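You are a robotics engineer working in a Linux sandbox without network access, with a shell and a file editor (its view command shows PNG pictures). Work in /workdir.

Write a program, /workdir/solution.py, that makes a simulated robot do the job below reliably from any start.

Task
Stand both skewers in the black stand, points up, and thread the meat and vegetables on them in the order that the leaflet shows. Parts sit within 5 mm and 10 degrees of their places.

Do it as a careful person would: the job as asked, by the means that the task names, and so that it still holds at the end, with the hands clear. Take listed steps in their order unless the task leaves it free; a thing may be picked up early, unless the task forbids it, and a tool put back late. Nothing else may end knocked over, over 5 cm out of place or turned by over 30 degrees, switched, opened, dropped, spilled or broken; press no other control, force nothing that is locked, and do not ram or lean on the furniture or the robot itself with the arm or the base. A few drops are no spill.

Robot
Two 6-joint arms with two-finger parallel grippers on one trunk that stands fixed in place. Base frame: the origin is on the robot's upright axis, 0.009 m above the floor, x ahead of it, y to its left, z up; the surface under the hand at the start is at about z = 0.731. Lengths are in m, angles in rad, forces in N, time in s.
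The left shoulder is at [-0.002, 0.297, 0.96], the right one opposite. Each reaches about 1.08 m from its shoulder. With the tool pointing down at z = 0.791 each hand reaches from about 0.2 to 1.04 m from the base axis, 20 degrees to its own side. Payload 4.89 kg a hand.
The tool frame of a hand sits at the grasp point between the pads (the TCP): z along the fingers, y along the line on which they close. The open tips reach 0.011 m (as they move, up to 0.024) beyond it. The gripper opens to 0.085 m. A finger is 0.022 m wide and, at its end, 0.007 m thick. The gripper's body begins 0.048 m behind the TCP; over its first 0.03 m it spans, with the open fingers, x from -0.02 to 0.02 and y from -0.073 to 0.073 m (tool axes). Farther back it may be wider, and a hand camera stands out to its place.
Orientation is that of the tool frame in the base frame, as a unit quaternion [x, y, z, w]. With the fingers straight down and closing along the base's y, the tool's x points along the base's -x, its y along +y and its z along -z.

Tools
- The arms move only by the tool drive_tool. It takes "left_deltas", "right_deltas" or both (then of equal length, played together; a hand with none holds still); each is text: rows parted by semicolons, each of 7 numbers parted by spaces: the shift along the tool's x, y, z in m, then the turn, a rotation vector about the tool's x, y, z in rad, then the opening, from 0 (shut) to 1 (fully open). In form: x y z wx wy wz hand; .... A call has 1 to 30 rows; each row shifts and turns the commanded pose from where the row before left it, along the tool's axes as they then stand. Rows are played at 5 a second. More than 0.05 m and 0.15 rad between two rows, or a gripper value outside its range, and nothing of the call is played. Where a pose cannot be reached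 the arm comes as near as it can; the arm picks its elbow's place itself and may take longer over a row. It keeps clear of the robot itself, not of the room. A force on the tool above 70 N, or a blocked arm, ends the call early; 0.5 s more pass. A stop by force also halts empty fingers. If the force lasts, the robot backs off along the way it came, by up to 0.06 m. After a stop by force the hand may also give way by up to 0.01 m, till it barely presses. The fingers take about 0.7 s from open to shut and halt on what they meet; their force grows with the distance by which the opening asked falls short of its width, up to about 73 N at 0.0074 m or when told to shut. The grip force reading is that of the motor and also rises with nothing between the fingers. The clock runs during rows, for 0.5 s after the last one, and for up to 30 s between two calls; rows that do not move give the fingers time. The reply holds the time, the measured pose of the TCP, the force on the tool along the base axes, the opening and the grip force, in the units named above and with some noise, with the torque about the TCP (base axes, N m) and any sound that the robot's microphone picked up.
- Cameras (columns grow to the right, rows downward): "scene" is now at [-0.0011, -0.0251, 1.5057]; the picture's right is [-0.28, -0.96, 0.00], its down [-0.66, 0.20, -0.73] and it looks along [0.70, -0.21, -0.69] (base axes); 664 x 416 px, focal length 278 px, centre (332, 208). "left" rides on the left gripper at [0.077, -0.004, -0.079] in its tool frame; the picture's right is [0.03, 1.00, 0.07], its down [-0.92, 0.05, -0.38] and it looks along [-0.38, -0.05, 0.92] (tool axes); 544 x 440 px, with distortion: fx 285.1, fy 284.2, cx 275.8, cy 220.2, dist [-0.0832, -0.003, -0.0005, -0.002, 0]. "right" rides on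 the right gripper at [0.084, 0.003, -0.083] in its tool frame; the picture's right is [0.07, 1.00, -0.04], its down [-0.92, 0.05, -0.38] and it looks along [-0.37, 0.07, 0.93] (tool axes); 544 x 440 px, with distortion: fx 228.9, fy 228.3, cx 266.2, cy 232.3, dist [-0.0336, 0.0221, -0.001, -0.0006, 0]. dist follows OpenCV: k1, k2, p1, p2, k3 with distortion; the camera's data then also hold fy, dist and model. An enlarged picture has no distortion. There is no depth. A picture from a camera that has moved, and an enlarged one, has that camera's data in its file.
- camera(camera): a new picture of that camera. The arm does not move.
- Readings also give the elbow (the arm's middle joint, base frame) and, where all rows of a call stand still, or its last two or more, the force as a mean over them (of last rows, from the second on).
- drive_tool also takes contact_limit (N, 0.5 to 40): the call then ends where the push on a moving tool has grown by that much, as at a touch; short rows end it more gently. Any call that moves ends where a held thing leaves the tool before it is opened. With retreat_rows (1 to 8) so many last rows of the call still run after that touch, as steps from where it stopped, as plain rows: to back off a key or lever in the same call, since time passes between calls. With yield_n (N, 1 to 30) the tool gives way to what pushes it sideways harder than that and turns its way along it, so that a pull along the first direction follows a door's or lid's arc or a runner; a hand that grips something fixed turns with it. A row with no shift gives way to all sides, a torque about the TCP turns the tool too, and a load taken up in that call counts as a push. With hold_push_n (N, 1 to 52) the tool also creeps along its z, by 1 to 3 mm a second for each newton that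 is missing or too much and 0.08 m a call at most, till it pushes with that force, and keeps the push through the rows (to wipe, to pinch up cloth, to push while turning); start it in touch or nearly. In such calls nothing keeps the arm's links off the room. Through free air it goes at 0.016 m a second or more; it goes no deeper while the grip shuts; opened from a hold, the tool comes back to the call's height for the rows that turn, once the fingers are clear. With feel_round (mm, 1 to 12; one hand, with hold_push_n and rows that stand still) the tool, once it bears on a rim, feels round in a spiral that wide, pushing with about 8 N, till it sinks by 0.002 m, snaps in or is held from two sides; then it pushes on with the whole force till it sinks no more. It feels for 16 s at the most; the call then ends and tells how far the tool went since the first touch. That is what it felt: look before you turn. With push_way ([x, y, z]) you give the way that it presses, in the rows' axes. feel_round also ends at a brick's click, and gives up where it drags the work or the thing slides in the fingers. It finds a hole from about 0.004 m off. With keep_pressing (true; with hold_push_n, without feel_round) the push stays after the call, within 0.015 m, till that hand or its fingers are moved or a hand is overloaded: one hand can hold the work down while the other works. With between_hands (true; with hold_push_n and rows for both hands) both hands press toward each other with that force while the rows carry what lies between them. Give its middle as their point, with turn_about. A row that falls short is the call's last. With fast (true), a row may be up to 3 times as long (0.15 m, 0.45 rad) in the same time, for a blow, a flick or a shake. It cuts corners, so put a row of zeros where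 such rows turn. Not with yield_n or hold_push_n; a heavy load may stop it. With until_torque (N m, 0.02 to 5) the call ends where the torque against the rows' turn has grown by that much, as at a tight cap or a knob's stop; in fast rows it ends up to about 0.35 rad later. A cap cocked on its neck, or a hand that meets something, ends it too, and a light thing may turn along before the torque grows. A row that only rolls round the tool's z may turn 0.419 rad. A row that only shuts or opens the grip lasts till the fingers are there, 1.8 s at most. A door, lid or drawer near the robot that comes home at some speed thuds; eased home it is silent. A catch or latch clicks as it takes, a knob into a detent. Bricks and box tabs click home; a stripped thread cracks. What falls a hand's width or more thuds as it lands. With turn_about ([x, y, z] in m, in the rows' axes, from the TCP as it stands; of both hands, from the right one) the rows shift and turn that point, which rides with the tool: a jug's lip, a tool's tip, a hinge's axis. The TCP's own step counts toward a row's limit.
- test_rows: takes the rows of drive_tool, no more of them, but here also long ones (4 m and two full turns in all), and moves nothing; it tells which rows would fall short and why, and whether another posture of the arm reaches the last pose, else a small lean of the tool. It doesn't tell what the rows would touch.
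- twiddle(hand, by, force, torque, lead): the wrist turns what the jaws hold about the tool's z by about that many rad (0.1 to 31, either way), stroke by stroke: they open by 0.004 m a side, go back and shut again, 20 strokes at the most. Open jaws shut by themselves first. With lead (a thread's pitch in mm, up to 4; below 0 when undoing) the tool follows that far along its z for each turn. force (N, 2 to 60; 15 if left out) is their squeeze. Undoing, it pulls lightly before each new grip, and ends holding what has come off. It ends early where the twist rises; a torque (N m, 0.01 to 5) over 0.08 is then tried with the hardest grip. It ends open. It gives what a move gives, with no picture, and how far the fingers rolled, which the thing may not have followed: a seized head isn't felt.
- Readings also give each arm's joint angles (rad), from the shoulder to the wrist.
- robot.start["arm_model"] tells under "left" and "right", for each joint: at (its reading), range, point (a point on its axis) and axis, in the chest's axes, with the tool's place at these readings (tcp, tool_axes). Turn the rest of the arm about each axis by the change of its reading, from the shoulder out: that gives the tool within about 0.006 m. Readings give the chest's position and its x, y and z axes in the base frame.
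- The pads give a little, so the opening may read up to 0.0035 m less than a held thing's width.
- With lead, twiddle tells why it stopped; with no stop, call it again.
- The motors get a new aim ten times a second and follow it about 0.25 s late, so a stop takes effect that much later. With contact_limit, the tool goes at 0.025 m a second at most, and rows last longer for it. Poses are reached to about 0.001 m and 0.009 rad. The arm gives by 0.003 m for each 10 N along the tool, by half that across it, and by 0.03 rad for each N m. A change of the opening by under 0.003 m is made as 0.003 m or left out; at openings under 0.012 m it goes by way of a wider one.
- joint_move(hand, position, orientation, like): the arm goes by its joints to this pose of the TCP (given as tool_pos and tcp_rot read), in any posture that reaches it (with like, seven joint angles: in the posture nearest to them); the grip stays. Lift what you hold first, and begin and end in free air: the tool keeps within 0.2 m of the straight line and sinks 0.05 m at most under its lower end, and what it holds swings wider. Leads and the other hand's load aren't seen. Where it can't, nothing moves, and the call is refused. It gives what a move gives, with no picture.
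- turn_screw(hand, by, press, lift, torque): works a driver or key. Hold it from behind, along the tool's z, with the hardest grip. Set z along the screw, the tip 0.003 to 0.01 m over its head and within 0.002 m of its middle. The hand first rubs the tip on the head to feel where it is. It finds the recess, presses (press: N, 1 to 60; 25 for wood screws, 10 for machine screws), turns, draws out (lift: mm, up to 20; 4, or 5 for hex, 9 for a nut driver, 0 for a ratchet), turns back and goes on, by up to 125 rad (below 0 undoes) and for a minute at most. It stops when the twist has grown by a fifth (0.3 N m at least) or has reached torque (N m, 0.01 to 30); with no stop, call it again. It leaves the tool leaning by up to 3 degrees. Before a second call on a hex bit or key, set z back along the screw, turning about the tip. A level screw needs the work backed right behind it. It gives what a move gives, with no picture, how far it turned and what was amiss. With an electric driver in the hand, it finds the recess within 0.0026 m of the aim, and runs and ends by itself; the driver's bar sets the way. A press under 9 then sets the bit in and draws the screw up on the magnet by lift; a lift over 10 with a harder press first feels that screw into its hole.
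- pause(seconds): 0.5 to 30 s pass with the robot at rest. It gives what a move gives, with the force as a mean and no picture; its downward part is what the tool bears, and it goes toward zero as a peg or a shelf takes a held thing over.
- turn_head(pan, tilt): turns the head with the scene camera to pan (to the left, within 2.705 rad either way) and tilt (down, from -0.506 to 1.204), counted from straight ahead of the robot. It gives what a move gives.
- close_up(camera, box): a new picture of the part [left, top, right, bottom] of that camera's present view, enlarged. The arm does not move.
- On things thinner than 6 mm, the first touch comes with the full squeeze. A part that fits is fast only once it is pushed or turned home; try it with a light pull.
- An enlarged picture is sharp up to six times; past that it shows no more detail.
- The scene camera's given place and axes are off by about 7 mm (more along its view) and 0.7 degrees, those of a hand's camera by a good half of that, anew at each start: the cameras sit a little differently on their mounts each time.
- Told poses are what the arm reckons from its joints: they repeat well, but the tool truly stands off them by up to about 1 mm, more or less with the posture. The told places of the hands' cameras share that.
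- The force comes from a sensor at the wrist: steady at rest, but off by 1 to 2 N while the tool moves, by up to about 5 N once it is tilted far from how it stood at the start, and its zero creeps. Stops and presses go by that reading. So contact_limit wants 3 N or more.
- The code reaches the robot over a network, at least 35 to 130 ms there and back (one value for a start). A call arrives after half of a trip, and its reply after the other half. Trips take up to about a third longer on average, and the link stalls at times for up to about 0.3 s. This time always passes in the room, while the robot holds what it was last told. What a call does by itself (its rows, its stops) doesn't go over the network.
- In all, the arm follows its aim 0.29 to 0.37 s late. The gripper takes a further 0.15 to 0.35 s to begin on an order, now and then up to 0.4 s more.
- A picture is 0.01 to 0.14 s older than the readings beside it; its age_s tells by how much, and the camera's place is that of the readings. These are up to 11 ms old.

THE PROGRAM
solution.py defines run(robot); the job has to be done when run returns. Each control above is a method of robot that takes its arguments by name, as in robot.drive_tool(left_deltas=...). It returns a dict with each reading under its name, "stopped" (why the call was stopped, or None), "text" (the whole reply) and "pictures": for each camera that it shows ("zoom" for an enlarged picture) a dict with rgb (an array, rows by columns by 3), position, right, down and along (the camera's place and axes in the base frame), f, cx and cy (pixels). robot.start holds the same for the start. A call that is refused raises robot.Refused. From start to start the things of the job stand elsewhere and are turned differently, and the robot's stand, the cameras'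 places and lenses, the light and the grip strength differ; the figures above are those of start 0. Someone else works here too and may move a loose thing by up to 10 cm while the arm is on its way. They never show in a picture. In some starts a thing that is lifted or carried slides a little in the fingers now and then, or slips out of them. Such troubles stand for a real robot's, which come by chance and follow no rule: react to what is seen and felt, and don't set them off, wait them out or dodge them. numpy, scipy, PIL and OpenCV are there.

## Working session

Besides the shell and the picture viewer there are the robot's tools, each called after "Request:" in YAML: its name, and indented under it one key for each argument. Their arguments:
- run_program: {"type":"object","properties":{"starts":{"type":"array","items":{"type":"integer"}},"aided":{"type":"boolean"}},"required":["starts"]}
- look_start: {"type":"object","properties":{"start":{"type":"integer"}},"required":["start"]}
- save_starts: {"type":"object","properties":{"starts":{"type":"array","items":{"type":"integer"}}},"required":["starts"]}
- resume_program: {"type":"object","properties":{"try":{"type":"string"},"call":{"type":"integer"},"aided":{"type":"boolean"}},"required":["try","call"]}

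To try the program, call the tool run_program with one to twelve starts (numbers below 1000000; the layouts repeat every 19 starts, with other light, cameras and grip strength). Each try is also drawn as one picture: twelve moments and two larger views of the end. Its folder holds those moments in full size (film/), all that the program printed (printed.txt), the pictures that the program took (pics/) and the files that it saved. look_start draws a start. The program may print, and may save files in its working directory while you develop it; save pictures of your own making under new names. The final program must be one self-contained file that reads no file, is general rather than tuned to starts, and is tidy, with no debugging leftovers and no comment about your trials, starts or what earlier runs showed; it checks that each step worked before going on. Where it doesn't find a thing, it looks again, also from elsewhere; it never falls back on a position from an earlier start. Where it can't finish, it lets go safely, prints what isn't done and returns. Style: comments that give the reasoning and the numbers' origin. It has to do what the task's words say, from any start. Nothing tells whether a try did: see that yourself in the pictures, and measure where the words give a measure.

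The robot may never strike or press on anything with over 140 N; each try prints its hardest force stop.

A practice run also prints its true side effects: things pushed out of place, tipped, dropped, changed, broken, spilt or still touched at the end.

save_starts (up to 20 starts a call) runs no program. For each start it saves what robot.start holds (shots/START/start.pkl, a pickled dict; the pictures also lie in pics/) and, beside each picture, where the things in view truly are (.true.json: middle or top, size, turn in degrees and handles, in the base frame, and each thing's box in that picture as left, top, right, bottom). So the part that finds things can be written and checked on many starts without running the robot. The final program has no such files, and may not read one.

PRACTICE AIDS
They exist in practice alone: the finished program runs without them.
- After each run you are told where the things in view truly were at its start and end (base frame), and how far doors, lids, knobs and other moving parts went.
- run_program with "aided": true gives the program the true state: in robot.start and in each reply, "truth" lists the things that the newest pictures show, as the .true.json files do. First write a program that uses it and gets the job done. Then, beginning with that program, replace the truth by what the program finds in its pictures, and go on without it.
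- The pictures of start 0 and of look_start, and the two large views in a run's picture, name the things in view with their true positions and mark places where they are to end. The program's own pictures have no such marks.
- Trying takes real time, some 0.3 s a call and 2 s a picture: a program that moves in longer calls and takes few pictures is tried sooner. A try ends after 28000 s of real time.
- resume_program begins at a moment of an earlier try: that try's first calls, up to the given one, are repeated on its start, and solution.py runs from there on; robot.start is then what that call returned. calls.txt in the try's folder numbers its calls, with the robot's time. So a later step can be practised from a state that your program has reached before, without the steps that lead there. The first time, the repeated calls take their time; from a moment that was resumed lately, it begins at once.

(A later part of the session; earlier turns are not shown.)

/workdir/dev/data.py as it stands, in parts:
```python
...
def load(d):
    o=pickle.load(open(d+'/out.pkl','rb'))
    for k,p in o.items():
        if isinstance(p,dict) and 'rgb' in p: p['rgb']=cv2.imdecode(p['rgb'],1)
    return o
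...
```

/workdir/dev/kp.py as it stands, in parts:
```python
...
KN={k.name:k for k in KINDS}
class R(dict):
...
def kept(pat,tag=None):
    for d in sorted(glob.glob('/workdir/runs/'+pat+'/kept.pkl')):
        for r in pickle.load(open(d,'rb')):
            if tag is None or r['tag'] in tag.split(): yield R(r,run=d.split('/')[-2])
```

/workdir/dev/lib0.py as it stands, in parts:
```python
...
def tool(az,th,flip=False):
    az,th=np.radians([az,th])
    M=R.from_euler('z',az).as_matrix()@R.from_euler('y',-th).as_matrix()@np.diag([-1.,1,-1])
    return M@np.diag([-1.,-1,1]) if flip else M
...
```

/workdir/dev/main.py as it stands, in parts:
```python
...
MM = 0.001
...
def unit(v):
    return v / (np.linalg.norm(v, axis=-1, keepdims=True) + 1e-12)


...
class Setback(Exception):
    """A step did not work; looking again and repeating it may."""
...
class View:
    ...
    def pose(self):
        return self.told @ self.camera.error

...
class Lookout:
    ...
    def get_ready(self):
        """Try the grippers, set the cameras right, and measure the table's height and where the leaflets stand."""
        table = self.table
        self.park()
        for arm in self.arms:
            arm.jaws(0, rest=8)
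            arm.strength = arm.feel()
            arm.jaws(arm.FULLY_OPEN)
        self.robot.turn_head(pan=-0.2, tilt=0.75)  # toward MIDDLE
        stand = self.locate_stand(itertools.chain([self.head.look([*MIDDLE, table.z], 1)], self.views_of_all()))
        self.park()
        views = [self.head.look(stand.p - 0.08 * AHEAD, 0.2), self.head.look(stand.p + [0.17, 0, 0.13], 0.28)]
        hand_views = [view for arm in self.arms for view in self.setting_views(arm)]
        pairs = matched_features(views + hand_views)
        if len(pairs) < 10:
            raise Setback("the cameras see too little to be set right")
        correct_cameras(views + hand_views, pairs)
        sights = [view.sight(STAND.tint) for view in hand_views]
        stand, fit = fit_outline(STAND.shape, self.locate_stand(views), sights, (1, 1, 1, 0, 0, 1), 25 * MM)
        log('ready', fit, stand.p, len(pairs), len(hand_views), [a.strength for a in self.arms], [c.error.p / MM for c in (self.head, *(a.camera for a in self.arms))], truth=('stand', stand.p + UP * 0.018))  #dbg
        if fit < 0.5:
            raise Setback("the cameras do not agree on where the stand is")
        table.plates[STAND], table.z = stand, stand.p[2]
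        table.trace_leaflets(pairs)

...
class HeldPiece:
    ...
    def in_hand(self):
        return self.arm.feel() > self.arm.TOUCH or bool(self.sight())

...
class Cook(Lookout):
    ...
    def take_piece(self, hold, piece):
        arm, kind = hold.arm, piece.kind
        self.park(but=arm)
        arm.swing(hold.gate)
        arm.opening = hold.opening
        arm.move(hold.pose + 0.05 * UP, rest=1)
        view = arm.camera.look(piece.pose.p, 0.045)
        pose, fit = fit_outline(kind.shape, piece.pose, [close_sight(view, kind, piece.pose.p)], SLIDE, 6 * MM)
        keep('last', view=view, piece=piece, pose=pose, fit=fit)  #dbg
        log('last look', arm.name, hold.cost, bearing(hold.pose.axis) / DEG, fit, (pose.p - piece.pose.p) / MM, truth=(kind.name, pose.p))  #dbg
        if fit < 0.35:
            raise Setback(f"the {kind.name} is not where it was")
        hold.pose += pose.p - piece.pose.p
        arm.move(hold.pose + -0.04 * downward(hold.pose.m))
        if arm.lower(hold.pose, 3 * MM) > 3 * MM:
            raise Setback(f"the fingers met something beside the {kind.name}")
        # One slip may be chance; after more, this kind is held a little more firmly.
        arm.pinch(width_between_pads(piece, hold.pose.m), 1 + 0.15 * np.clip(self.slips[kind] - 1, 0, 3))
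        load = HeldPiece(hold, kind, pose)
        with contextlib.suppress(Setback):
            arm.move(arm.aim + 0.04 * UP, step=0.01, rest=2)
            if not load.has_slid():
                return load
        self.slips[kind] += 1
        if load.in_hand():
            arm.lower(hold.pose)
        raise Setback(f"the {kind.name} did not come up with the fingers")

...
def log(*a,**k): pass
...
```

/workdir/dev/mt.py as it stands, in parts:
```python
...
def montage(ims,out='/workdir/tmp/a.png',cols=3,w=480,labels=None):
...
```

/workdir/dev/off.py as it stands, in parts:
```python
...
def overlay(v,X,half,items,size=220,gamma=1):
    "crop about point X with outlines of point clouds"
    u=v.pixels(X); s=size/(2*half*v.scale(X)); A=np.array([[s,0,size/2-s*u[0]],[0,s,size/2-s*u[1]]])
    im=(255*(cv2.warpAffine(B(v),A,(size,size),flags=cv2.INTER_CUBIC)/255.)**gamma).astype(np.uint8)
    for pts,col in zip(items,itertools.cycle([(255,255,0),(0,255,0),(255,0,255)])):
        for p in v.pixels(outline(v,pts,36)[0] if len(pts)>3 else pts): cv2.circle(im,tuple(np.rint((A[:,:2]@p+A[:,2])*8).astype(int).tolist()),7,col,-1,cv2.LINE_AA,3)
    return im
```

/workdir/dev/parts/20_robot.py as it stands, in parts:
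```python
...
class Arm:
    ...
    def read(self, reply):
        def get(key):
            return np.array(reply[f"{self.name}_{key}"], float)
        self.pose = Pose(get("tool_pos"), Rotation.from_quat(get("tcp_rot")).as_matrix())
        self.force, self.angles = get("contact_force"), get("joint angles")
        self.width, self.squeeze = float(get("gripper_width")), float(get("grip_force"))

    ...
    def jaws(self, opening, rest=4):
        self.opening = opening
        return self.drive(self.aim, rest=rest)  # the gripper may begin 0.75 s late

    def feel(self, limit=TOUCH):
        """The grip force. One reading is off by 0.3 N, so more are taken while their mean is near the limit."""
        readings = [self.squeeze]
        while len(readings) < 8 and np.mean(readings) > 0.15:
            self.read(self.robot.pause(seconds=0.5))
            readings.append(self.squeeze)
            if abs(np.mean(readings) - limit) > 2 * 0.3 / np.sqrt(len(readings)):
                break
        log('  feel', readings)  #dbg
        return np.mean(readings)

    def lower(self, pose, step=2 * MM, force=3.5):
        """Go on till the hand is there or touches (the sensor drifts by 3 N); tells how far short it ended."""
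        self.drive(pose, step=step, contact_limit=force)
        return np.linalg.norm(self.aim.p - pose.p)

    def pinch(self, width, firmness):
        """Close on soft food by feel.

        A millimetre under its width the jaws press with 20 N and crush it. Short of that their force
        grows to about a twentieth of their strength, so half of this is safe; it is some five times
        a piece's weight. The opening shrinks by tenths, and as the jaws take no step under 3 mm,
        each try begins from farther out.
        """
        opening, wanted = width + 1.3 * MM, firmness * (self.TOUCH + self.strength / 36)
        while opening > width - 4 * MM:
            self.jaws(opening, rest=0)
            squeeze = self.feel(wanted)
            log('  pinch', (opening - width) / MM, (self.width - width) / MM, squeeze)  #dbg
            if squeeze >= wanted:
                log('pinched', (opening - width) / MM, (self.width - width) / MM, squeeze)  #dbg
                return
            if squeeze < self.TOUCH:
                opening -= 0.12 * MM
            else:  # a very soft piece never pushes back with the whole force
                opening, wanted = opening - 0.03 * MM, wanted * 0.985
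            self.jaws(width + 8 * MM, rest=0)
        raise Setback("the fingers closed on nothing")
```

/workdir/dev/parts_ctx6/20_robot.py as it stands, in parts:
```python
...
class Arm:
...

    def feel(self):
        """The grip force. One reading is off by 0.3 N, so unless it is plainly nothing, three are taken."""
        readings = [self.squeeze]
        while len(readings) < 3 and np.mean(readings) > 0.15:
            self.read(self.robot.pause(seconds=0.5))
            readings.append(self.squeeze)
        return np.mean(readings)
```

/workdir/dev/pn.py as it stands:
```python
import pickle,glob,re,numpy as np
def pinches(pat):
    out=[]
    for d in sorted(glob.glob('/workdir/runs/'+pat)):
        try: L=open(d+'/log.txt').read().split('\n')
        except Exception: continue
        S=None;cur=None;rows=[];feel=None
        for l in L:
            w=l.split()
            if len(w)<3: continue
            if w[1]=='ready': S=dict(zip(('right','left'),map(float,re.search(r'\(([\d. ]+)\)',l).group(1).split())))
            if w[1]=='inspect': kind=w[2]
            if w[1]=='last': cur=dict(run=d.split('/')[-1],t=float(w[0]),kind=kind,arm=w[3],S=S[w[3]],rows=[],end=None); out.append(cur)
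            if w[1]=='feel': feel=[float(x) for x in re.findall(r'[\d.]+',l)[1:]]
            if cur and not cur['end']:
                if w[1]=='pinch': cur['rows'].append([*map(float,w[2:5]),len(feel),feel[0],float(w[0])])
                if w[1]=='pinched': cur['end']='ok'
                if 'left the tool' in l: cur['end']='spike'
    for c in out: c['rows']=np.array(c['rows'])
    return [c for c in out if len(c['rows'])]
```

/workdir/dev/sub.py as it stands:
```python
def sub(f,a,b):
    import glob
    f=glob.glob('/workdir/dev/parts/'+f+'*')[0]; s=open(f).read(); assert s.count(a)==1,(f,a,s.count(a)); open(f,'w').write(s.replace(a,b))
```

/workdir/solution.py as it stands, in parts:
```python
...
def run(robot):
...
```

```bash
cd /workdir/dev; cp -r parts parts_ctx8
python - <<'E'
from pn import *
np.set_printoptions(precision=2,suppress=True,linewidth=200)
P=pinches('036*')
print(len(P))
import collections
for c in P:
    if c['run'].endswith(('302',)) :
        r=c['rows']
        print(c['run'],c['kind'],c['arm'],c['S'],c['end'],len(r))
        print('  '+' | '.join('%.2f %.2f %.2f(%d)'%(a,b,f,n) for a,b,f,n,*_ in r[-22:]))
E
```

```text
122
036_start302 onion right 58.5 ok 23
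  1.18 1.81 0.00(1) | 1.06 1.81 0.10(1) | 0.94 0.51 0.00(1) | 0.82 0.51 0.10(2) | 0.70 0.51 0.00(1) | 0.58 0.51 0.00(1) | 0.46 0.51 0.30(2) | 0.34 0.51 0.00(1) | 0.22 0.51 0.10(1) | 0.10 0.51 0.10(1) | -0.02 0.11 1.10(2) | -0.05 0.11 0.85(2) | -0.08 0.11 0.50(2) | -0.11 0.11 0.90(2) | -0.14 0.11 0.50(2) | -0.17 0.11 0.35(2) | -0.29 0.11 0.40(2) | -0.32 0.11 0.00(1) | -0.44 0.11 0.25(2) | -0.56 0.11 0.30(2) | -0.68 0.11 0.00(1) | -0.80 -0.29 3.95(2)
036_start302 aubergine right 58.5 ok 10
  1.30 1.01 0.10(1) | 1.18 1.01 0.10(1) | 1.06 1.01 0.10(1) | 0.94 1.01 0.00(1) | 0.82 1.01 0.15(2) | 0.70 1.01 0.00(1) | 0.58 0.61 0.00(1) | 0.46 1.01 0.00(1) | 0.34 1.01 0.20(2) | 0.22 0.21 2.14(8)
036_start302 lamb right 58.5 ok 15
  1.30 1.10 0.00(1) | 1.18 1.10 0.10(1) | 1.06 1.10 0.10(1) | 0.94 1.10 0.00(1) | 0.82 1.10 0.00(1) | 0.70 1.10 0.00(1) | 0.58 1.10 0.00(1) | 0.46 0.80 1.88(8) | 0.43 0.80 0.80(2) | 0.40 0.80 0.75(2) | 0.37 0.80 0.40(2) | 0.34 0.80 0.00(1) | 0.22 0.80 0.40(2) | 0.19 0.80 0.10(1) | 0.07 0.40 3.10(2)
036_start302 kofte right 58.5 ok 11
  1.30 1.40 0.10(1) | 1.18 1.40 0.10(1) | 1.06 1.40 0.35(2) | 0.94 1.10 0.30(2) | 0.82 1.10 0.30(2) | 0.70 1.10 0.50(2) | 0.67 1.10 0.20(2) | 0.55 1.10 0.30(2) | 0.43 1.10 0.00(1) | 0.31 1.10 0.10(1) | 0.19 0.30 2.07(8)
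036_start302 pepper right 58.5 ok 15
  1.30 1.40 0.10(1) | 1.18 1.40 0.10(1) | 1.06 1.40 0.00(1) | 0.94 1.40 0.10(1) | 0.82 0.40 0.50(2) | 0.79 0.40 0.15(2) | 0.67 0.40 0.60(2) | 0.64 1.00 0.40(2) | 0.61 0.40 0.40(2) | 0.58 1.00 0.45(2) | 0.55 0.40 0.00(1) | 0.43 0.40 0.00(1) | 0.31 1.00 0.00(1) | 0.19 1.00 0.10(1) | 0.07 0.40 2.27(3)
036_start302 aubergine right 58.5 ok 17
  1.30 1.66 0.00(1) | 1.18 0.96 0.00(1) | 1.06 0.96 0.10(1) | 0.94 0.96 0.00(1) | 0.82 0.96 0.10(1) | 0.70 0.96 0.10(1) | 0.58 0.96 0.10(1) | 0.46 0.96 0.10(1) | 0.34 0.96 0.00(1) | 0.22 0.96 0.10(1) | 0.10 0.16 0.40(2) | -0.02 0.16 0.80(2) | -0.05 0.16 0.35(2) | -0.17 0.16 0.60(2) | -0.20 0.16 0.15(2) | -0.32 0.16 0.10(1) | -0.44 -0.24 3.20(2)
036_start302 lamb right 58.5 ok 18
  1.30 1.50 0.25(2) | 1.18 1.50 0.15(2) | 1.06 1.10 0.55(2) | 1.03 1.10 0.00(1) | 0.91 1.10 0.25(2) | 0.79 1.10 0.00(1) | 0.67 1.10 0.20(2) | 0.55 1.10 0.10(1) | 0.43 0.40 0.90(2) | 0.40 0.40 0.70(2) | 0.37 0.40 0.60(2) | 0.34 0.40 0.40(2) | 0.31 0.40 0.15(2) | 0.19 0.40 0.35(2) | 0.07 0.40 0.00(1) | -0.05 0.40 0.50(2) | -0.08 0.40 0.10(1) | -0.20 -0.00 3.10(2)
036_start302 kofte right 58.5 ok 17
  1.30 1.40 0.10(1) | 1.18 1.40 0.10(1) | 1.06 1.10 0.00(1) | 0.94 1.40 0.00(1) | 0.82 1.40 0.10(1) | 0.70 1.40 0.00(1) | 0.58 0.30 0.50(2) | 0.55 0.30 0.25(2) | 0.43 0.30 0.35(2) | 0.31 0.30 0.20(2) | 0.19 0.30 0.45(2) | 0.16 0.30 0.10(1) | 0.04 0.30 0.40(2) | 0.01 0.30 0.25(2) | -0.11 0.30 0.10(1) | -0.23 0.30 0.00(1) | -0.35 -0.30 2.08(8)
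036_start302 tomato right 58.5 ok 34
  -0.14 -0.24 0.10(1) | -0.26 -0.24 0.65(2) | -0.29 -0.24 0.60(2) | -0.32 -0.24 0.60(2) | -0.35 -0.24 0.40(2) | -0.38 -0.24 0.35(2) | -0.50 -0.24 0.00(1) | -0.62 0.35 0.35(2) | -0.74 -0.65 0.70(2) | -0.77 -0.65 1.30(2) | -0.80 -0.65 1.00(2) | -0.83 -0.65 0.70(2) | -0.86 -0.65 0.90(2) | -0.89 -0.65 0.80(2) | -0.92 -0.24 0.40(2) | -0.95 -0.24 0.25(2) | -1.07 -0.94 1.05(2) | -1.10 -0.94 1.20(2) | -1.13 -0.94 1.10(2) | -1.16 -0.65 0.95(2) | -1.19 -0.65 0.45(2) | -1.22 -2.55 3.50(2)
036_start302 tomato right 58.5 ok 26
  0.82 1.45 0.10(1) | 0.70 0.35 0.30(2) | 0.58 0.35 0.20(2) | 0.46 0.76 0.40(2) | 0.43 0.76 0.30(2) | 0.31 0.76 0.15(2) | 0.19 0.76 0.25(2) | 0.07 0.76 0.00(1) | -0.05 -0.24 0.55(2) | -0.08 -0.24 0.10(1) | -0.20 -0.24 0.45(2) | -0.23 0.35 0.50(2) | -0.26 0.35 0.00(1) | -0.38 0.35 0.00(1) | -0.50 0.35 0.25(2) | -0.62 -0.65 1.05(2) | -0.65 -0.65 0.85(2) | -0.68 -0.65 0.55(2) | -0.71 -0.24 0.75(2) | -0.74 -0.24 0.75(2) | -0.77 -0.24 0.35(2) | -0.89 -2.15 3.75(2)
036_start302 tomato right 58.5 spike 38
  -0.08 0.35 0.35(2) | -0.20 0.35 0.35(2) | -0.32 -0.65 0.60(2) | -0.35 -0.65 0.45(2) | -0.38 -0.24 0.10(1) | -0.50 -0.24 0.40(2) | -0.53 -0.24 0.65(2) | -0.56 -0.24 0.55(2) | -0.59 -0.24 0.10(1) | -0.71 0.35 0.55(2) | -0.74 -0.94 1.15(2) | -0.77 -0.65 1.00(2) | -0.80 -0.65 0.75(2) | -0.83 -0.65 1.00(2) | -0.86 -0.65 1.00(2) | -0.89 -0.24 0.40(2) | -0.92 -0.24 0.75(2) | -0.95 -0.94 1.40(8) | -0.98 -0.94 1.23(7) | -1.01 -0.94 1.15(4) | -1.04 -0.65 1.16(5) | -1.07 -0.65 0.97(4)
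036_start302 tomato right 58.5 ok 42
  -0.56 -0.24 0.60(2) | -0.59 -0.24 0.40(2) | -0.62 -0.24 0.20(2) | -0.74 -0.65 1.10(2) | -0.77 -0.65 0.75(2) | -0.80 -0.65 0.65(2) | -0.83 -0.65 0.80(2) | -0.86 -0.65 0.65(2) | -0.89 -0.65 0.55(2) | -0.92 -0.65 0.70(2) | -0.95 -0.65 0.55(2) | -0.98 -0.65 0.50(2) | -1.01 -0.24 0.80(2) | -1.04 -0.94 1.15(4) | -1.07 -0.94 1.30(8) | -1.10 -0.94 1.13(3) | -1.13 -0.94 0.75(2) | -1.16 -0.65 0.85(2) | -1.19 -0.65 0.65(2) | -1.22 -0.65 0.93(3) | -1.25 -0.65 1.00(4) | -1.28 -1.35 2.00(2)
```

```bash
cd /workdir; ls runs | tail -8; cat solution.py | tail -70; for d in runs/037* runs/038*; do echo $d; cut -c1-220 $d/printed.txt | head -70; done
```

```text
036_start315
036_start316
036_start317
036_start318
036_start320
036_start328
037_start302
038_start302
import numpy as np, pickle
from scipy.spatial.transform import Rotation as Ro
def run(robot):
    S={}
    def go(w,rows=[(0,0,0)]):
        m=Ro.from_quat(S['r']['right_tcp_rot']).as_matrix() if S else np.eye(3)
        S['r']=robot.drive_tool(right_deltas=';'.join("%f %f %f 0 0 0 %.6f"%(*(np.array(d)@m),w/85) for d in rows)); return S['r']
    def feel(n=4):
        R=[S['r']]+[robot.pause(seconds=.5) for _ in range(n-1)]
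        return np.mean([r['right_grip_force'] for r in R]),np.mean([r['right_gripper_width'] for r in R])*1000
    def rel():
        r=S['r']; p=np.array(r['right_tool_pos']); t=min([t for t in r['truth'] if 'tomato' in t['name']],key=lambda t:np.linalg.norm(t['centre']-p))
        return ((t['centre']-p)*1000).round(), t['tilt']
    def fz(): return np.mean([robot.pause(seconds=2)['right_contact_force'][2] for _ in range(4)])
    for rep in range(2):
        w=37.3; touched=False; last=99; out=[]
        while True:
            go(44.2); go(w); f,x=feel(); out.append('%.2f:%.1f/%.1f'%(w,x,f))
            if touched and last-x>.6: break
            if f<.3: w-=.15
            else: touched=True
            last=x
        print(*out); print('grip',rel(),feel(8))
        go(w,[(0,0,.01)]*2+[(0,0,0)]*2); print('lifted',rel()); a=fz(); go(w); print('waited',rel())
        for k in range(2):
            go(w,[(0,0,.04),(0,0,-.04)]*6+[(0,0,0)]*2); print('shaken',rel(),feel())
        go(w,[(0,0,-.005)]*4+[(0,0,0)]*2); go(50); go(50,[(0,0,.01)]*2+[(0,0,0)]*2); print('weight',fz()-a); go(50,[(0,0,-.01)]*2+[(0,0,0)]*2)
runs/037_start302
runs/038_start302
37.30:38.0/0.1 37.15:37.0/0.1 37.00:36.9/0.1 36.85:36.9/0.1 36.70:36.9/0.2 36.55:36.9/0.1 36.40:36.9/0.0 36.25:35.9/0.5 36.25:36.0/0.7 36.25:36.5/0.8 36.25:36.5/0.6 36.25:36.5/0.8 36.25:36.5/0.9 36.25:36.8/0.7 36.25:36.9
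grip (array([10.,  3., -8.]), 0) (np.float64(0.75), np.float64(35.5))
lifted (array([10.,  3., -8.]), 0)
waited (array([10.,  3., -8.]), 0)
shaken (array([10.,  3., -8.]), 0) (np.float64(0.9249999999999999), np.float64(35.5))
shaken (array([10.,  3., -8.]), 0) (np.float64(0.42500000000000004), np.float64(35.5))
weight 0.5499999999999999
37.30:37.6/0.2 37.15:37.6/0.1 37.00:36.9/0.1 36.85:36.9/0.0 36.70:36.9/0.1 36.55:36.9/0.1 36.40:36.9/0.2 36.25:36.9/0.4 36.25:36.9/0.1 36.10:36.9/0.4 36.10:36.9/0.7 36.10:36.9/0.3 36.10:36.9/0.6 36.10:36.9/0.1 35.95:35.9
grip (array([10.,  3., -8.]), 0) (np.float64(0.5375000000000001), np.float64(35.9))
lifted (array([10.,  3., -8.]), 0)
waited (array([10.,  3., -8.]), 0)
shaken (array([10.,  3., -7.]), 0) (np.float64(0.65), np.float64(35.9))
shaken (array([10.,  2., -8.]), 0) (np.float64(0.6), np.float64(35.9))
weight 0.125
```

```bash
cd /workdir; head -1 runs/038*/printed.txt; cat runs/037*/printed.txt | head; cd dev; python - <<'E'
from pn import *
np.set_printoptions(precision=2,suppress=True,linewidth=200)
P=pinches('03[3-6]*')
print(len(P))
for c in P:
    if c['kind']=='tomato':
        r=c['rows']
        i=np.flatnonzero(r[:,2]>=0.4)
        print(c['run'][:3]+c['run'][9:],c['S'],c['end'],len(r),' | '.join('%.2f %.1f %.1f'%(a,b,f) for a,b,f,n,*_ in r[max(i[0]-1,len(r)-7):]))
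E
```

```text
37.30:38.0/0.1 37.15:37.0/0.1 37.00:36.9/0.1 36.85:36.9/0.1 36.70:36.9/0.2 36.55:36.9/0.1 36.40:36.9/0.0 36.25:35.9/0.5 36.25:36.0/0.7 36.25:36.5/0.8 36.25:36.5/0.6 36.25:36.5/0.8 36.25:36.5/0.9 36.25:36.8/0.7 36.25:36.9/0.6 36.25:36.9/0.2 36.10:36.9/0.4 36.10:36.9/0.5 36.10:36.9/0.2 35.95:35.5/0.8Traceback (most recent call last):
  File "<stdin>", line 3, in <module>
  File "/workdir/dev/pn.py", line 16, in pinches
    if w[1]=='pinch': cur['rows'].append([*map(float,w[2:5]),len(feel),feel[0],float(w[0])])
                                                             ~~~^^^^^^
TypeError: object of type 'NoneType' has no len()
```

```bash
cd /workdir/dev; python - <<'E'
from pn import *
np.set_printoptions(precision=2,suppress=True,linewidth=200)
P=pinches('03[56]*')
print(len(P))
for c in P:
    if c['kind']=='tomato':
        r=c['rows']
        i=np.flatnonzero(r[:,2]>=0.4)
        print(c['run'][:3]+c['run'][9:],c['S'],c['end'],len(r),' | '.join('%.2f %.1f %.1f'%(a,b,f) for a,b,f,n,*_ in r[max(i[0]-1,len(r)-7):]))
E
```

```text
242
035300 52.9 ok 15 0.52 0.7 0.1 | 0.40 0.7 0.5 | 0.37 0.7 0.1 | 0.25 0.7 0.1 | 0.13 0.7 0.4 | 0.10 0.7 0.3 | -0.02 0.4 1.9
035300 52.9 ok 18 0.16 0.3 0.3 | 0.04 0.3 0.1 | -0.08 0.3 0.1 | -0.20 0.3 0.0 | -0.32 0.3 0.1 | -0.44 0.3 0.0 | -0.56 -0.4 2.8
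035301 35.8 ok 18 0.07 0.6 0.1 | -0.05 0.6 0.1 | -0.17 0.2 0.6 | -0.20 0.2 0.7 | -0.23 0.2 0.8 | -0.26 0.2 0.3 | -0.38 -0.2 1.9
035301 35.8 ok 18 0.16 0.7 0.3 | 0.04 0.7 0.0 | -0.08 0.3 1.2 | -0.11 0.3 1.0 | -0.14 0.3 0.8 | -0.17 0.7 0.2 | -0.29 -0.1 1.4
035302 58.5 ok 44 -1.25 -0.9 1.3 | -1.28 -0.9 1.1 | -1.31 -0.9 1.1 | -1.34 -0.9 0.9 | -1.37 -0.6 1.0 | -1.40 -0.6 0.8 | -1.43 -1.4 1.7
035302 58.5 ok 35 -0.89 -0.6 0.8 | -0.92 -0.6 1.1 | -0.95 -0.6 0.9 | -0.98 -0.6 0.9 | -1.01 -0.2 0.9 | -1.04 -0.2 0.5 | -1.07 -0.9 1.6
035303 13.7 ok 13 0.46 0.7 0.1 | 0.34 0.7 0.5 | 0.31 0.7 0.3 | 0.19 0.7 0.2 | 0.07 0.7 0.1 | -0.05 0.2 1.0
035303 13.7 ok 12 0.58 1.1 0.0 | 0.46 0.8 0.6 | 0.43 0.8 0.3 | 0.31 0.8 0.1 | 0.19 0.8 0.0 | 0.07 0.3 1.0
035304 40.5 ok 16 -0.38 0.3 0.0 | -0.50 -0.3 2.0
035304 40.5 ok 15 -0.26 0.3 0.0 | -0.38 -0.3 2.2
035305 30.8 ok 15 0.22 0.6 0.0 | 0.10 0.2 1.0 | 0.07 0.2 0.2 | -0.05 0.2 0.2 | -0.17 0.6 0.1 | -0.29 0.2 1.4
035305 30.8 ok 16 0.22 0.3 0.7 | 0.19 0.3 0.1 | 0.07 0.3 0.1 | -0.05 0.3 0.1 | -0.17 0.3 0.1 | -0.29 0.3 0.0 | -0.41 -0.1 1.6
035307 21.9 ok 16 0.22 0.3 0.8 | 0.19 0.3 0.0 | 0.07 0.3 0.0 | -0.05 0.3 0.1 | -0.17 0.3 0.0 | -0.29 0.3 0.1 | -0.41 -0.4 1.5
035307 21.9 ok 17 0.19 0.4 0.4 | 0.16 0.4 0.1 | 0.04 0.4 0.1 | -0.08 0.4 0.0 | -0.20 0.4 0.0 | -0.32 0.4 0.1 | -0.44 -0.3 1.3
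035308 58.5 ok 16 0.31 0.5 0.9 | 0.28 0.5 0.9 | 0.25 0.5 0.3 | 0.13 0.5 0.8 | 0.10 0.5 0.3 | -0.02 0.5 0.1 | -0.14 0.2 2.8
035308 58.5 ok 18 0.16 0.2 0.8 | 0.13 0.2 0.1 | 0.01 0.2 0.2 | -0.11 0.2 0.3 | -0.23 0.2 0.5 | -0.26 0.2 0.1 | -0.38 -0.2 2.5
035309 56.2 ok 24 -0.47 -0.2 1.4 | -0.50 -0.2 1.1 | -0.53 -0.2 1.1 | -0.56 0.1 0.8 | -0.59 0.1 0.4 | -0.62 0.1 0.2 | -0.74 -0.6 1.8
035309 56.2 ok 20 -0.08 0.8 0.0 | -0.20 -0.2 1.4 | -0.23 0.1 0.9 | -0.26 0.1 0.7 | -0.29 0.1 0.6 | -0.32 0.1 0.2 | -0.44 -0.2 2.2
035310 56.7 ok 16 0.31 0.2 0.2 | 0.19 0.2 0.1 | 0.07 0.2 0.1 | -0.05 0.2 0.1 | -0.17 0.2 0.0 | -0.29 0.2 0.0 | -0.41 -0.2 3.2
035310 56.7 ok 16 0.40 0.4 0.7 | 0.37 0.4 0.3 | 0.25 0.4 0.1 | 0.13 0.4 0.1 | 0.01 0.4 0.0 | -0.11 0.4 0.0 | -0.23 0.1 3.0
035311 74.5 ok 18 0.16 0.3 0.5 | 0.13 0.3 0.6 | 0.10 0.3 0.0 | -0.02 0.3 0.0 | -0.14 0.3 0.3 | -0.26 0.3 0.1 | -0.38 0.3 3.3
035311 74.5 ok 19 0.04 0.4 0.5 | 0.01 0.4 0.3 | -0.11 0.4 0.5 | -0.14 0.4 0.1 | -0.26 0.4 0.1 | -0.38 0.4 0.2 | -0.50 -0.0 3.2
035313 21.9 ok 14 0.46 0.4 0.6 | 0.43 0.4 0.6 | 0.40 0.4 0.2 | 0.28 0.4 0.0 | 0.16 0.4 0.1 | 0.04 0.4 0.0 | -0.08 0.1 1.7
036106 21.8 ok 25 -0.59 -0.3 0.7 | -0.62 -0.3 0.5 | -0.65 0.2 0.3 | -0.77 -0.6 0.7 | -0.80 -0.3 0.6 | -0.83 -0.3 0.4 | -0.86 -0.6 1.4
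036106 16.1 ok 17 0.10 0.8 0.5 | 0.07 0.8 0.1 | -0.05 0.8 0.0 | -0.17 -0.2 0.3 | -0.29 0.3 0.1 | -0.41 0.3 0.4 | -0.44 -0.2 0.8
036302 58.5 ok 34 -0.95 -0.2 0.2 | -1.07 -0.9 1.1 | -1.10 -0.9 1.2 | -1.13 -0.9 1.1 | -1.16 -0.6 0.9 | -1.19 -0.6 0.5 | -1.22 -2.5 3.5
036302 58.5 ok 26 -0.62 -0.6 1.1 | -0.65 -0.6 0.8 | -0.68 -0.6 0.6 | -0.71 -0.2 0.8 | -0.74 -0.2 0.8 | -0.77 -0.2 0.3 | -0.89 -2.1 3.8
036302 58.5 spike 38 -0.89 -0.2 0.4 | -0.92 -0.2 0.8 | -0.95 -0.9 1.4 | -0.98 -0.9 1.2 | -1.01 -0.9 1.1 | -1.04 -0.6 1.2 | -1.07 -0.6 1.0
036302 58.5 ok 42 -1.10 -0.9 1.1 | -1.13 -0.9 0.8 | -1.16 -0.6 0.8 | -1.19 -0.6 0.7 | -1.22 -0.6 0.9 | -1.25 -0.6 1.0 | -1.28 -1.4 2.0
036306 29.3 ok 16 0.22 0.1 0.8 | 0.19 0.1 0.2 | 0.07 0.1 0.4 | 0.04 0.1 0.1 | -0.08 0.1 0.0 | -0.20 0.1 0.1 | -0.32 0.1 1.9
036306 29.3 ok 14 0.34 1.2 0.1 | 0.22 0.2 1.1 | 0.19 0.5 0.0 | 0.07 0.5 0.1 | -0.05 0.5 0.0 | -0.17 0.2 1.9
036312 44.5 ok 14 -0.14 0.4 0.1 | -0.26 0.4 2.0
036312 44.5 ok 11 0.22 0.7 0.0 | 0.10 0.4 2.4
036313 21.5 ok 14 0.34 0.4 0.1 | 0.22 0.1 0.9 | 0.19 0.4 0.2 | 0.07 0.4 0.3 | -0.05 0.4 0.0 | -0.17 0.1 1.1
036313 21.5 ok 15 -0.26 0.2 0.1 | -0.38 -0.2 1.2
036314 54.2 ok 15 0.43 0.3 0.3 | 0.31 0.3 0.2 | 0.19 0.3 0.0 | 0.07 0.5 0.0 | -0.05 0.5 0.0 | -0.17 0.5 0.1 | -0.29 0.3 3.0
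036314 54.2 ok 15 0.34 1.1 0.0 | 0.22 0.5 1.7 | 0.19 0.5 1.0 | 0.16 0.5 0.7 | 0.13 0.5 0.4 | 0.10 0.5 0.3 | -0.02 0.3 3.0
036315 31.4 ok 15 0.34 0.2 0.5 | 0.31 0.2 0.0 | 0.19 0.2 0.3 | 0.07 0.2 0.0 | -0.05 0.2 0.0 | -0.17 0.2 0.0 | -0.29 0.2 1.9
036315 30.1 ok 14 0.46 0.3 0.7 | 0.43 0.3 0.2 | 0.31 0.3 0.1 | 0.19 0.3 0.1 | 0.07 0.6 0.0 | -0.05 0.6 0.0 | -0.17 0.3 1.8
036316 53.6 ok 23 -0.08 0.4 1.5 | -0.11 0.4 1.2 | -0.14 0.4 0.8 | -0.17 0.4 0.8 | -0.20 0.4 0.4 | -0.23 0.4 0.5 | -0.26 -0.1 2.1
036316 53.6 ok 20 -0.08 0.4 0.1 | -0.20 -0.1 1.5 | -0.23 -0.1 1.1 | -0.26 0.4 0.8 | -0.29 0.4 0.8 | -0.32 0.4 0.9 | -0.35 -0.1 2.2
036317 19.5 ok 17 -0.14 0.2 0.0 | -0.26 -0.2 0.9 | -0.29 0.2 0.6 | -0.32 0.2 0.5 | -0.35 -0.2 1.4
036317 19.5 ok 16 0.22 0.2 0.8 | 0.19 0.6 0.1 | 0.07 0.6 0.5 | 0.04 0.6 0.3 | -0.08 0.2 0.8 | -0.11 0.6 0.3 | -0.23 0.2 1.5
036318 62.9 ok 31 -0.68 -0.4 1.6 | -0.71 -0.4 1.4 | -0.74 -0.4 0.9 | -0.77 -0.1 0.7 | -0.80 -0.1 1.0 | -0.83 -0.1 0.6 | -0.86 -0.7 1.9
036318 60.0 ok 31 -0.59 -0.4 1.6 | -0.62 -0.1 1.4 | -0.65 -0.1 1.3 | -0.68 -0.1 0.7 | -0.71 -0.1 0.4 | -0.74 0.3 0.7 | -0.77 -0.4 1.9
036320 28.2 ok 13 0.58 1.0 0.1 | 0.46 0.6 0.5 | 0.43 0.6 0.2 | 0.31 0.6 0.6 | 0.28 0.6 0.3 | 0.16 0.6 0.1 | 0.04 0.3 1.1
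036320 28.2 ok 14 0.46 1.0 0.0 | 0.34 0.3 0.8 | 0.31 0.3 0.5 | 0.28 0.6 0.3 | 0.16 0.6 0.0 | 0.04 0.6 0.1 | -0.08 0.3 1.3
036328 47.6 ok 15 0.43 0.1 0.1 | 0.31 0.1 0.0 | 0.19 0.1 0.2 | 0.07 0.1 0.3 | -0.05 0.1 0.1 | -0.17 0.1 0.1 | -0.29 -0.1 1.9
036328 47.6 ok 15 0.43 0.6 0.1 | 0.31 0.6 0.1 | 0.19 0.6 0.2 | 0.07 0.6 0.2 | -0.05 0.6 0.3 | -0.17 0.6 0.6 | -0.20 -0.1 2.0
```

```bash
cd /workdir/dev; sed -i "s/len(feel),feel\[0\],float(w\[0\])\])/len(feel),feel[0],float(w[0])]); cur.setdefault('feels',[]).append(feel)/" pn.py; python - <<'E'
from pn import *
import collections
np.set_printoptions(precision=2,suppress=True,linewidth=200)
P=pinches('03[56]*')
# free-air tries: measured width at least 0.9 above the width of the try before the last
by=collections.defaultdict(list)
surf=collections.defaultdict(list)
for c in P:
    r=c['rows']
    if len(r)<3 or c['end']!='ok': continue
    s=r[-2,1]; surf[c['kind']].append((s,r[-1,0]))
    for row,f in zip(r,c['feels']):
        if row[1]>s+0.5 and row[1]>0.9: by[(c['run'],c['S'])].append((row[1]-row[0],f))
for k,v in sorted(by.items(),key=lambda kv:kv[0][1]):
    hi=[(round(d,1),f) for d,f in v if f[0]>0.25]
    if len(v)>15: print(k,len(v),len(hi),hi[:7])
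for k,v in surf.items(): print(k,np.percentile(v,[0,10,50,90,100],axis=0).T)
E
```

```text
('035_start303', 13.7) 23 0 []
('036_start106', 16.1) 21 0 []
('036_start317', 19.5) 41 0 []
('036_start313', 21.5) 34 0 []
('036_start106', 21.8) 19 0 []
('035_start307', 21.9) 20 0 []
('035_start313', 21.9) 33 0 []
('036_start320', 28.2) 29 0 []
('036_start306', 29.3) 30 0 []
('035_start305', 30.8) 23 0 []
('036_start315', 31.4) 18 0 []
('035_start301', 35.8) 42 0 []
('035_start304', 40.5) 47 0 []
('036_start312', 44.5) 26 0 []
('036_start328', 47.6) 22 2 [(np.float64(0.3), [0.4, 0.1]), (np.float64(-0.1), [0.3, 0.1])]
('036_start316', 53.6) 43 0 []
('036_start314', 54.2) 55 1 [(np.float64(0.5), [0.3, 0.0])]
('035_start309', 56.2) 44 0 []
('035_start310', 56.7) 36 0 []
('035_start302', 58.5) 35 6 [(np.float64(-0.2), [0.6, 0.0]), (np.float64(-0.1), [0.3, 0.1]), (np.float64(0.0), [0.3, 0.1]), (np.float64(0.2), [0.7, 0.1]), (np.float64(0.1), [0.6, 0.1]), (np.float64(0.2), [0.4, 0.1])]
('035_start308', 58.5) 33 0 []
('036_start302', 58.5) 40 5 [(np.float64(0.2), [0.5, 0.0]), (np.float64(0.0), [1.1, 0.0]), (np.float64(0.4), [0.4, 0.0]), (np.float64(-0.1), [0.3, 0.0]), (np.float64(0.6), [0.7, 0.0])]
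('036_start318', 62.9) 28 0 []
('035_start311', 74.5) 39 9 [(np.float64(0.4), [0.3, 0.1]), (np.float64(0.6), [0.7, 0.0]), (np.float64(0.6), [0.7, 0.0]), (np.float64(0.4), [0.4, 0.9]), (np.float64(0.7), [0.4, 0.2]), (np.float64(0.2), [0.3, 0.3]), (np.float64(0.2), [0.4, 0.2])]
onion [[-0.25 -0.05  0.11  0.25  0.25]
 [-1.13 -0.78 -0.62 -0.44 -0.32]]
aubergine [[-0.59 -0.31  0.13  0.7   1.01]
 [-1.52 -0.98 -0.47 -0.03  0.4 ]]
lamb [[-2.72 -0.06  0.6   1.1   1.64]
 [-3.44 -0.86 -0.14  0.43  0.94]]
kofte [[-0.5  -0.16  0.61  1.3   1.6 ]
 [-1.37 -0.81 -0.02  0.75  0.94]]
pepper [[-0.1   0.05  0.55  1.    1.1 ]
 [-0.68 -0.54 -0.08  0.19  0.22]]
tomato [[-0.65 -0.24  0.32  0.63  0.8 ]
 [-1.43 -0.87 -0.35 -0.04  0.1 ]]
```

```bash
cd /workdir/dev; python - <<'E'
from sub import sub
import re
s=open('parts/20_robot.py').read()
a=s.index('    def feel(self'); b=s.index('    def lower(self'); c=s.index('    def pinch(self')
feel='''    def feel(self):
        """The grip force and the opening at rest. In touch one reading is off by 0.3 N, so they are means."""
        readings = []
        while len(readings) < 2 or len(readings) < 5 and np.mean(readings, 0)[0] > 0.15:
            self.read(self.robot.pause(seconds=0.5))
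            readings.append((self.squeeze, self.width))
        log('  feel', [r[0] for r in readings])  #dbg
        return np.mean(readings, 0)

'''
pinch='''    def pinch(self, width, firmer=0):
        """Close on soft food by feel, till it pushes back enough or, if too soft for that, gives by half a millimetre.

        A millimetre under its width the jaws press with 20 N and crush it. Short of that their force
        grows to about a twentieth of their strength, so half of this is safe; it is some five times
        a piece's weight. As the jaws take no step under 3 mm, each try begins from farther out. They
        stop up to 0.7 mm short, and differently each time, so after a touch the same opening is asked again.
        """
        opening, skin = width + 1.3 * MM, 0.0
        wanted = (1 + 0.15 * firmer) * (self.TOUCH + self.strength / 36)
        while opening > width - 4 * MM:
            self.jaws(opening, rest=0)
            squeeze, gap = self.feel()
            log('  pinch', (opening - width) / MM, (gap - width) / MM, squeeze)  #dbg
            touches = squeeze > self.TOUCH
            skin = max(skin, gap) if touches or skin else 0.0
            if touches and (squeeze > wanted or skin - gap > (0.55 + 0.3 * firmer) * MM):
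                log('pinched' if squeeze > self.TOUCH + self.strength / 36 else '! soft pinched', (opening - width) / MM, (gap - width) / MM, squeeze, (skin - gap) / MM)  #dbg
                return
            if touches:
                opening, wanted = opening - 0.03 * firmer * MM, wanted * (0.985 if firmer else 0.92)
            else:
                opening -= 0.12 * MM
            self.jaws(width + 8 * MM, rest=0)
        raise Setback("the fingers closed on nothing")
'''
open('parts/20_robot.py','w').write(s[:a]+feel+s[b:c]+pinch)
sub('78','self.arm.feel() > self.arm.TOUCH','self.arm.feel()[0] > self.arm.TOUCH')
sub('75','arm.strength = arm.feel()','arm.strength = arm.feel()[0]')
sub('80','1 + 0.15 * np.clip(self.slips[kind] - 1, 0, 3))','np.clip(self.slips[kind] - 1, 0, 3))')
E
sed -i "s/if w\[1\]=='pinched': cur/if 'pinched' in w[1:4]: cur/" pn.py
python build.py dev; cat s2.py kp.py v4.py
```

```text
from kp import *
ims=[];L=[]
for run,t0,t1 in (('035_start310',970,976),('035_start310',1240,1245)):
  for r in kept(run,'sight'):
    if t0<=r.t<=t1:
        K=KN[r.kind]; ims.append(overlay(r.view,r.tool(r.grip.p),.033,[r.pose(K.shape),(r.tool@r.grip)(K.shape)],size=380)); L.append('%.0f %.2f'%(r.t,r.fit))
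montage(ims,cols=4,w=380,labels=L)
import collections
E=collections.defaultdict(list)
for r in kept('035*','sight'):
    T=[t for t in r.view.truth or [] if r.kind in t['name']]
    if not T or r.fit<.3: continue
    t=min(T,key=lambda t:np.linalg.norm(t['centre']-r.pose.p))
    fw=unit(at_height(r.tool.axis,0)); e=(r.pose.p-t['centre'])/MM
    E[r.kind].append([e@fw,e@np.cross(UP,fw),e[2],r.fit])
for k,v in E.items(): v=np.array(v); print(k,len(v),'median',np.median(v,0),'sd',v.std(0),'min',v.min(0),'max',v.max(0))
from off import *
def back(v):
    if isinstance(v,list): return [back(x) for x in v]
    if not isinstance(v,dict) or '_' not in v: return v
    k=v['_']
    if k=='pose': return Pose(v['p'],v['m'])
    if k=='piece': return Piece(KN[v['kind']],back(v['pose']),v['score'])
    if k=='view':
        m=v['m']; w=View(Cam(v['cam']),dict(rgb=cv2.imdecode(v['rgb'],1),position=v['p'],right=m[:,0],down=m[:,1],along=m[:,2],f=v['f'],cx=v['c'][0]+.5,cy=v['c'][1]+.5)); w.truth=v['truth']; return w
    if k=='table':
        t=Table(); t.z=v['z']; t.plates={p:back(x) for p,x in zip((STAND,REST,LARGE_BOARD,SMALL_BOARD),v['plates']) if x}; t.leaflet_feet=v['feet']; t.skewers=back(v['skewers']); t.pieces=back(v['pieces']); t.stacks={s:list(RECIPES[s][:n]) for s,n in v['stacks'].items()}; return t
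KN={k.name:k for k in KINDS}
class R(dict):
    def __getattr__(s,k): s[k]=back(s[k]); return s[k]
def kept(pat,tag=None):
    for d in sorted(glob.glob('/workdir/runs/'+pat+'/kept.pkl')):
        for r in pickle.load(open(d,'rb')):
            if tag is None or r['tag'] in tag.split(): yield R(r,run=d.split('/')[-2])
from kp import *
# usage: v4.py run t0 t1 [run t0 t1 ...]
ims=[];L=[]
a=sys.argv[1:]
for run,t0,t1 in zip(a[::3],a[1::3],a[2::3]):
  for r in kept(run,'sight last after inspect'):
    if float(t0)<=r.t<=float(t1):
        if r.tag=='sight': K=KN[r.kind]; im=overlay(r.view,r.pose.p,.035,[r.pose(K.shape)]); L.append('%.0f sight %.2f'%(r.t,r.fit))
        elif r.tag=='last': im=overlay(r.view,r.pose.p,.04,[r.pose(r.piece.kind.shape)]); L.append('%.0f last %.2f'%(r.t,r.fit))
        elif r.tag=='inspect':
            p=r.piece; ims.append(overlay(r.views[0],p.pose.p,.04,[p.pose(p.kind.shape)])); L.append('%.0f insp %s %.2f'%(r.t,p.kind.name,p.score)); im=overlay(r.views[1],p.pose.p,.04,[p.pose(p.kind.shape)]); L.append('')
        else: im=overlay(r.view,r.place,.04,[]); L.append('%.0f after'%r.t)
        ims.append(im)
montage(ims,cols=min(7,len(ims)),w=220,labels=L)
```

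```bash
cd /workdir/dev; cat > s3.py <<'E'
from kp import *
import collections,os
# cache of sight records
if not os.path.exists('sights.pkl'):
    L=[]
    for d in sorted(glob.glob('/workdir/runs/03[56]*/kept.pkl')):
        for r in pickle.load(open(d,'rb')):
            if r['tag']=='sight': r['run']=d.split('/')[-2]; L.append(r)
    pickle.dump(L,open('sights.pkl','wb'))
S=[R(r) for r in pickle.load(open('sights.pkl','rb'))]
def truth(r):
    T=[t for t in r.view.truth or [] if r.kind in t['name']]
    if not T: return None
    t=min(T,key=lambda t:np.linalg.norm(t['centre']-r.tool(r.grip.p)))
    return t if np.linalg.norm(t['centre']-r.tool(r.grip.p))<.03 else None
def err(r,p,t):
    line=unit(r.view.pose.p-p); y=r.tool.m[:,1]; fw=unit(np.cross(y,line)); e=(p-t['centre'])/MM
    return np.array([e@fw,e@y,e@line])
if __name__=='__main__':
    E=collections.defaultdict(list); ims=[];L=[]
    for r in S:
        t=truth(r)
        if not t: continue
        e=err(r,r.pose.p,t); E[r.kind].append([*e,r.fit])
        if r.kind=='tomato' and (abs(e[2])>5 or r.fit<.5):
            K=KN[r.kind]; ims.append(overlay(r.view,r.tool(r.grip.p),.033,[r.pose(K.shape)],size=260)); L.append('%s %.0f %.2f %.0f'%(r.run[-3:],r.t,r.fit,e[2]))
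    for k,v in E.items(): v=np.array(v); print(k,len(v),'median',np.median(v,0),'sd',v.std(0),'min',v.min(0),'max',v.max(0))
    print(len(ims)); montage(ims[:18],cols=6,w=260,labels=L)
E
python s3.py
```

```text
onion 90 median [-0.23 -0.08 -1.31  0.93] sd [0.47 0.48 0.78 0.04] min [-1.36 -1.51 -3.67  0.86] max [0.9  1.11 0.09 1.  ]
aubergine 180 median [-0.51 -0.16 -7.35  0.97] sd [0.41 0.57 0.78 0.02] min [-1.5  -1.65 -9.75  0.89] max [ 0.57  1.34 -5.67  0.98]
lamb 181 median [-0.33 -0.24 -2.23  0.77] sd [0.78 0.6  1.91 0.07] min [-1.85 -1.69 -7.6   0.44] max [1.56 1.22 2.1  0.91]
kofte 178 median [ 0.01 -0.16  0.15  0.63] sd [0.61 0.62 0.86 0.06] min [-1.33 -2.19 -1.86  0.44] max [1.79 1.43 2.61 0.72]
pepper 90 median [-0.4  -0.23 -1.28  0.8 ] sd [0.55 0.54 1.09 0.05] min [-2.16 -1.13 -3.79  0.67] max [1.   1.34 1.86 0.88]
tomato 188 median [-0.18 -0.22 -0.07  0.76] sd [0.75 0.46 2.   0.09] min [ -2.5   -1.59 -15.84   0.48] max [4.12 0.84 1.45 0.84]
10
```

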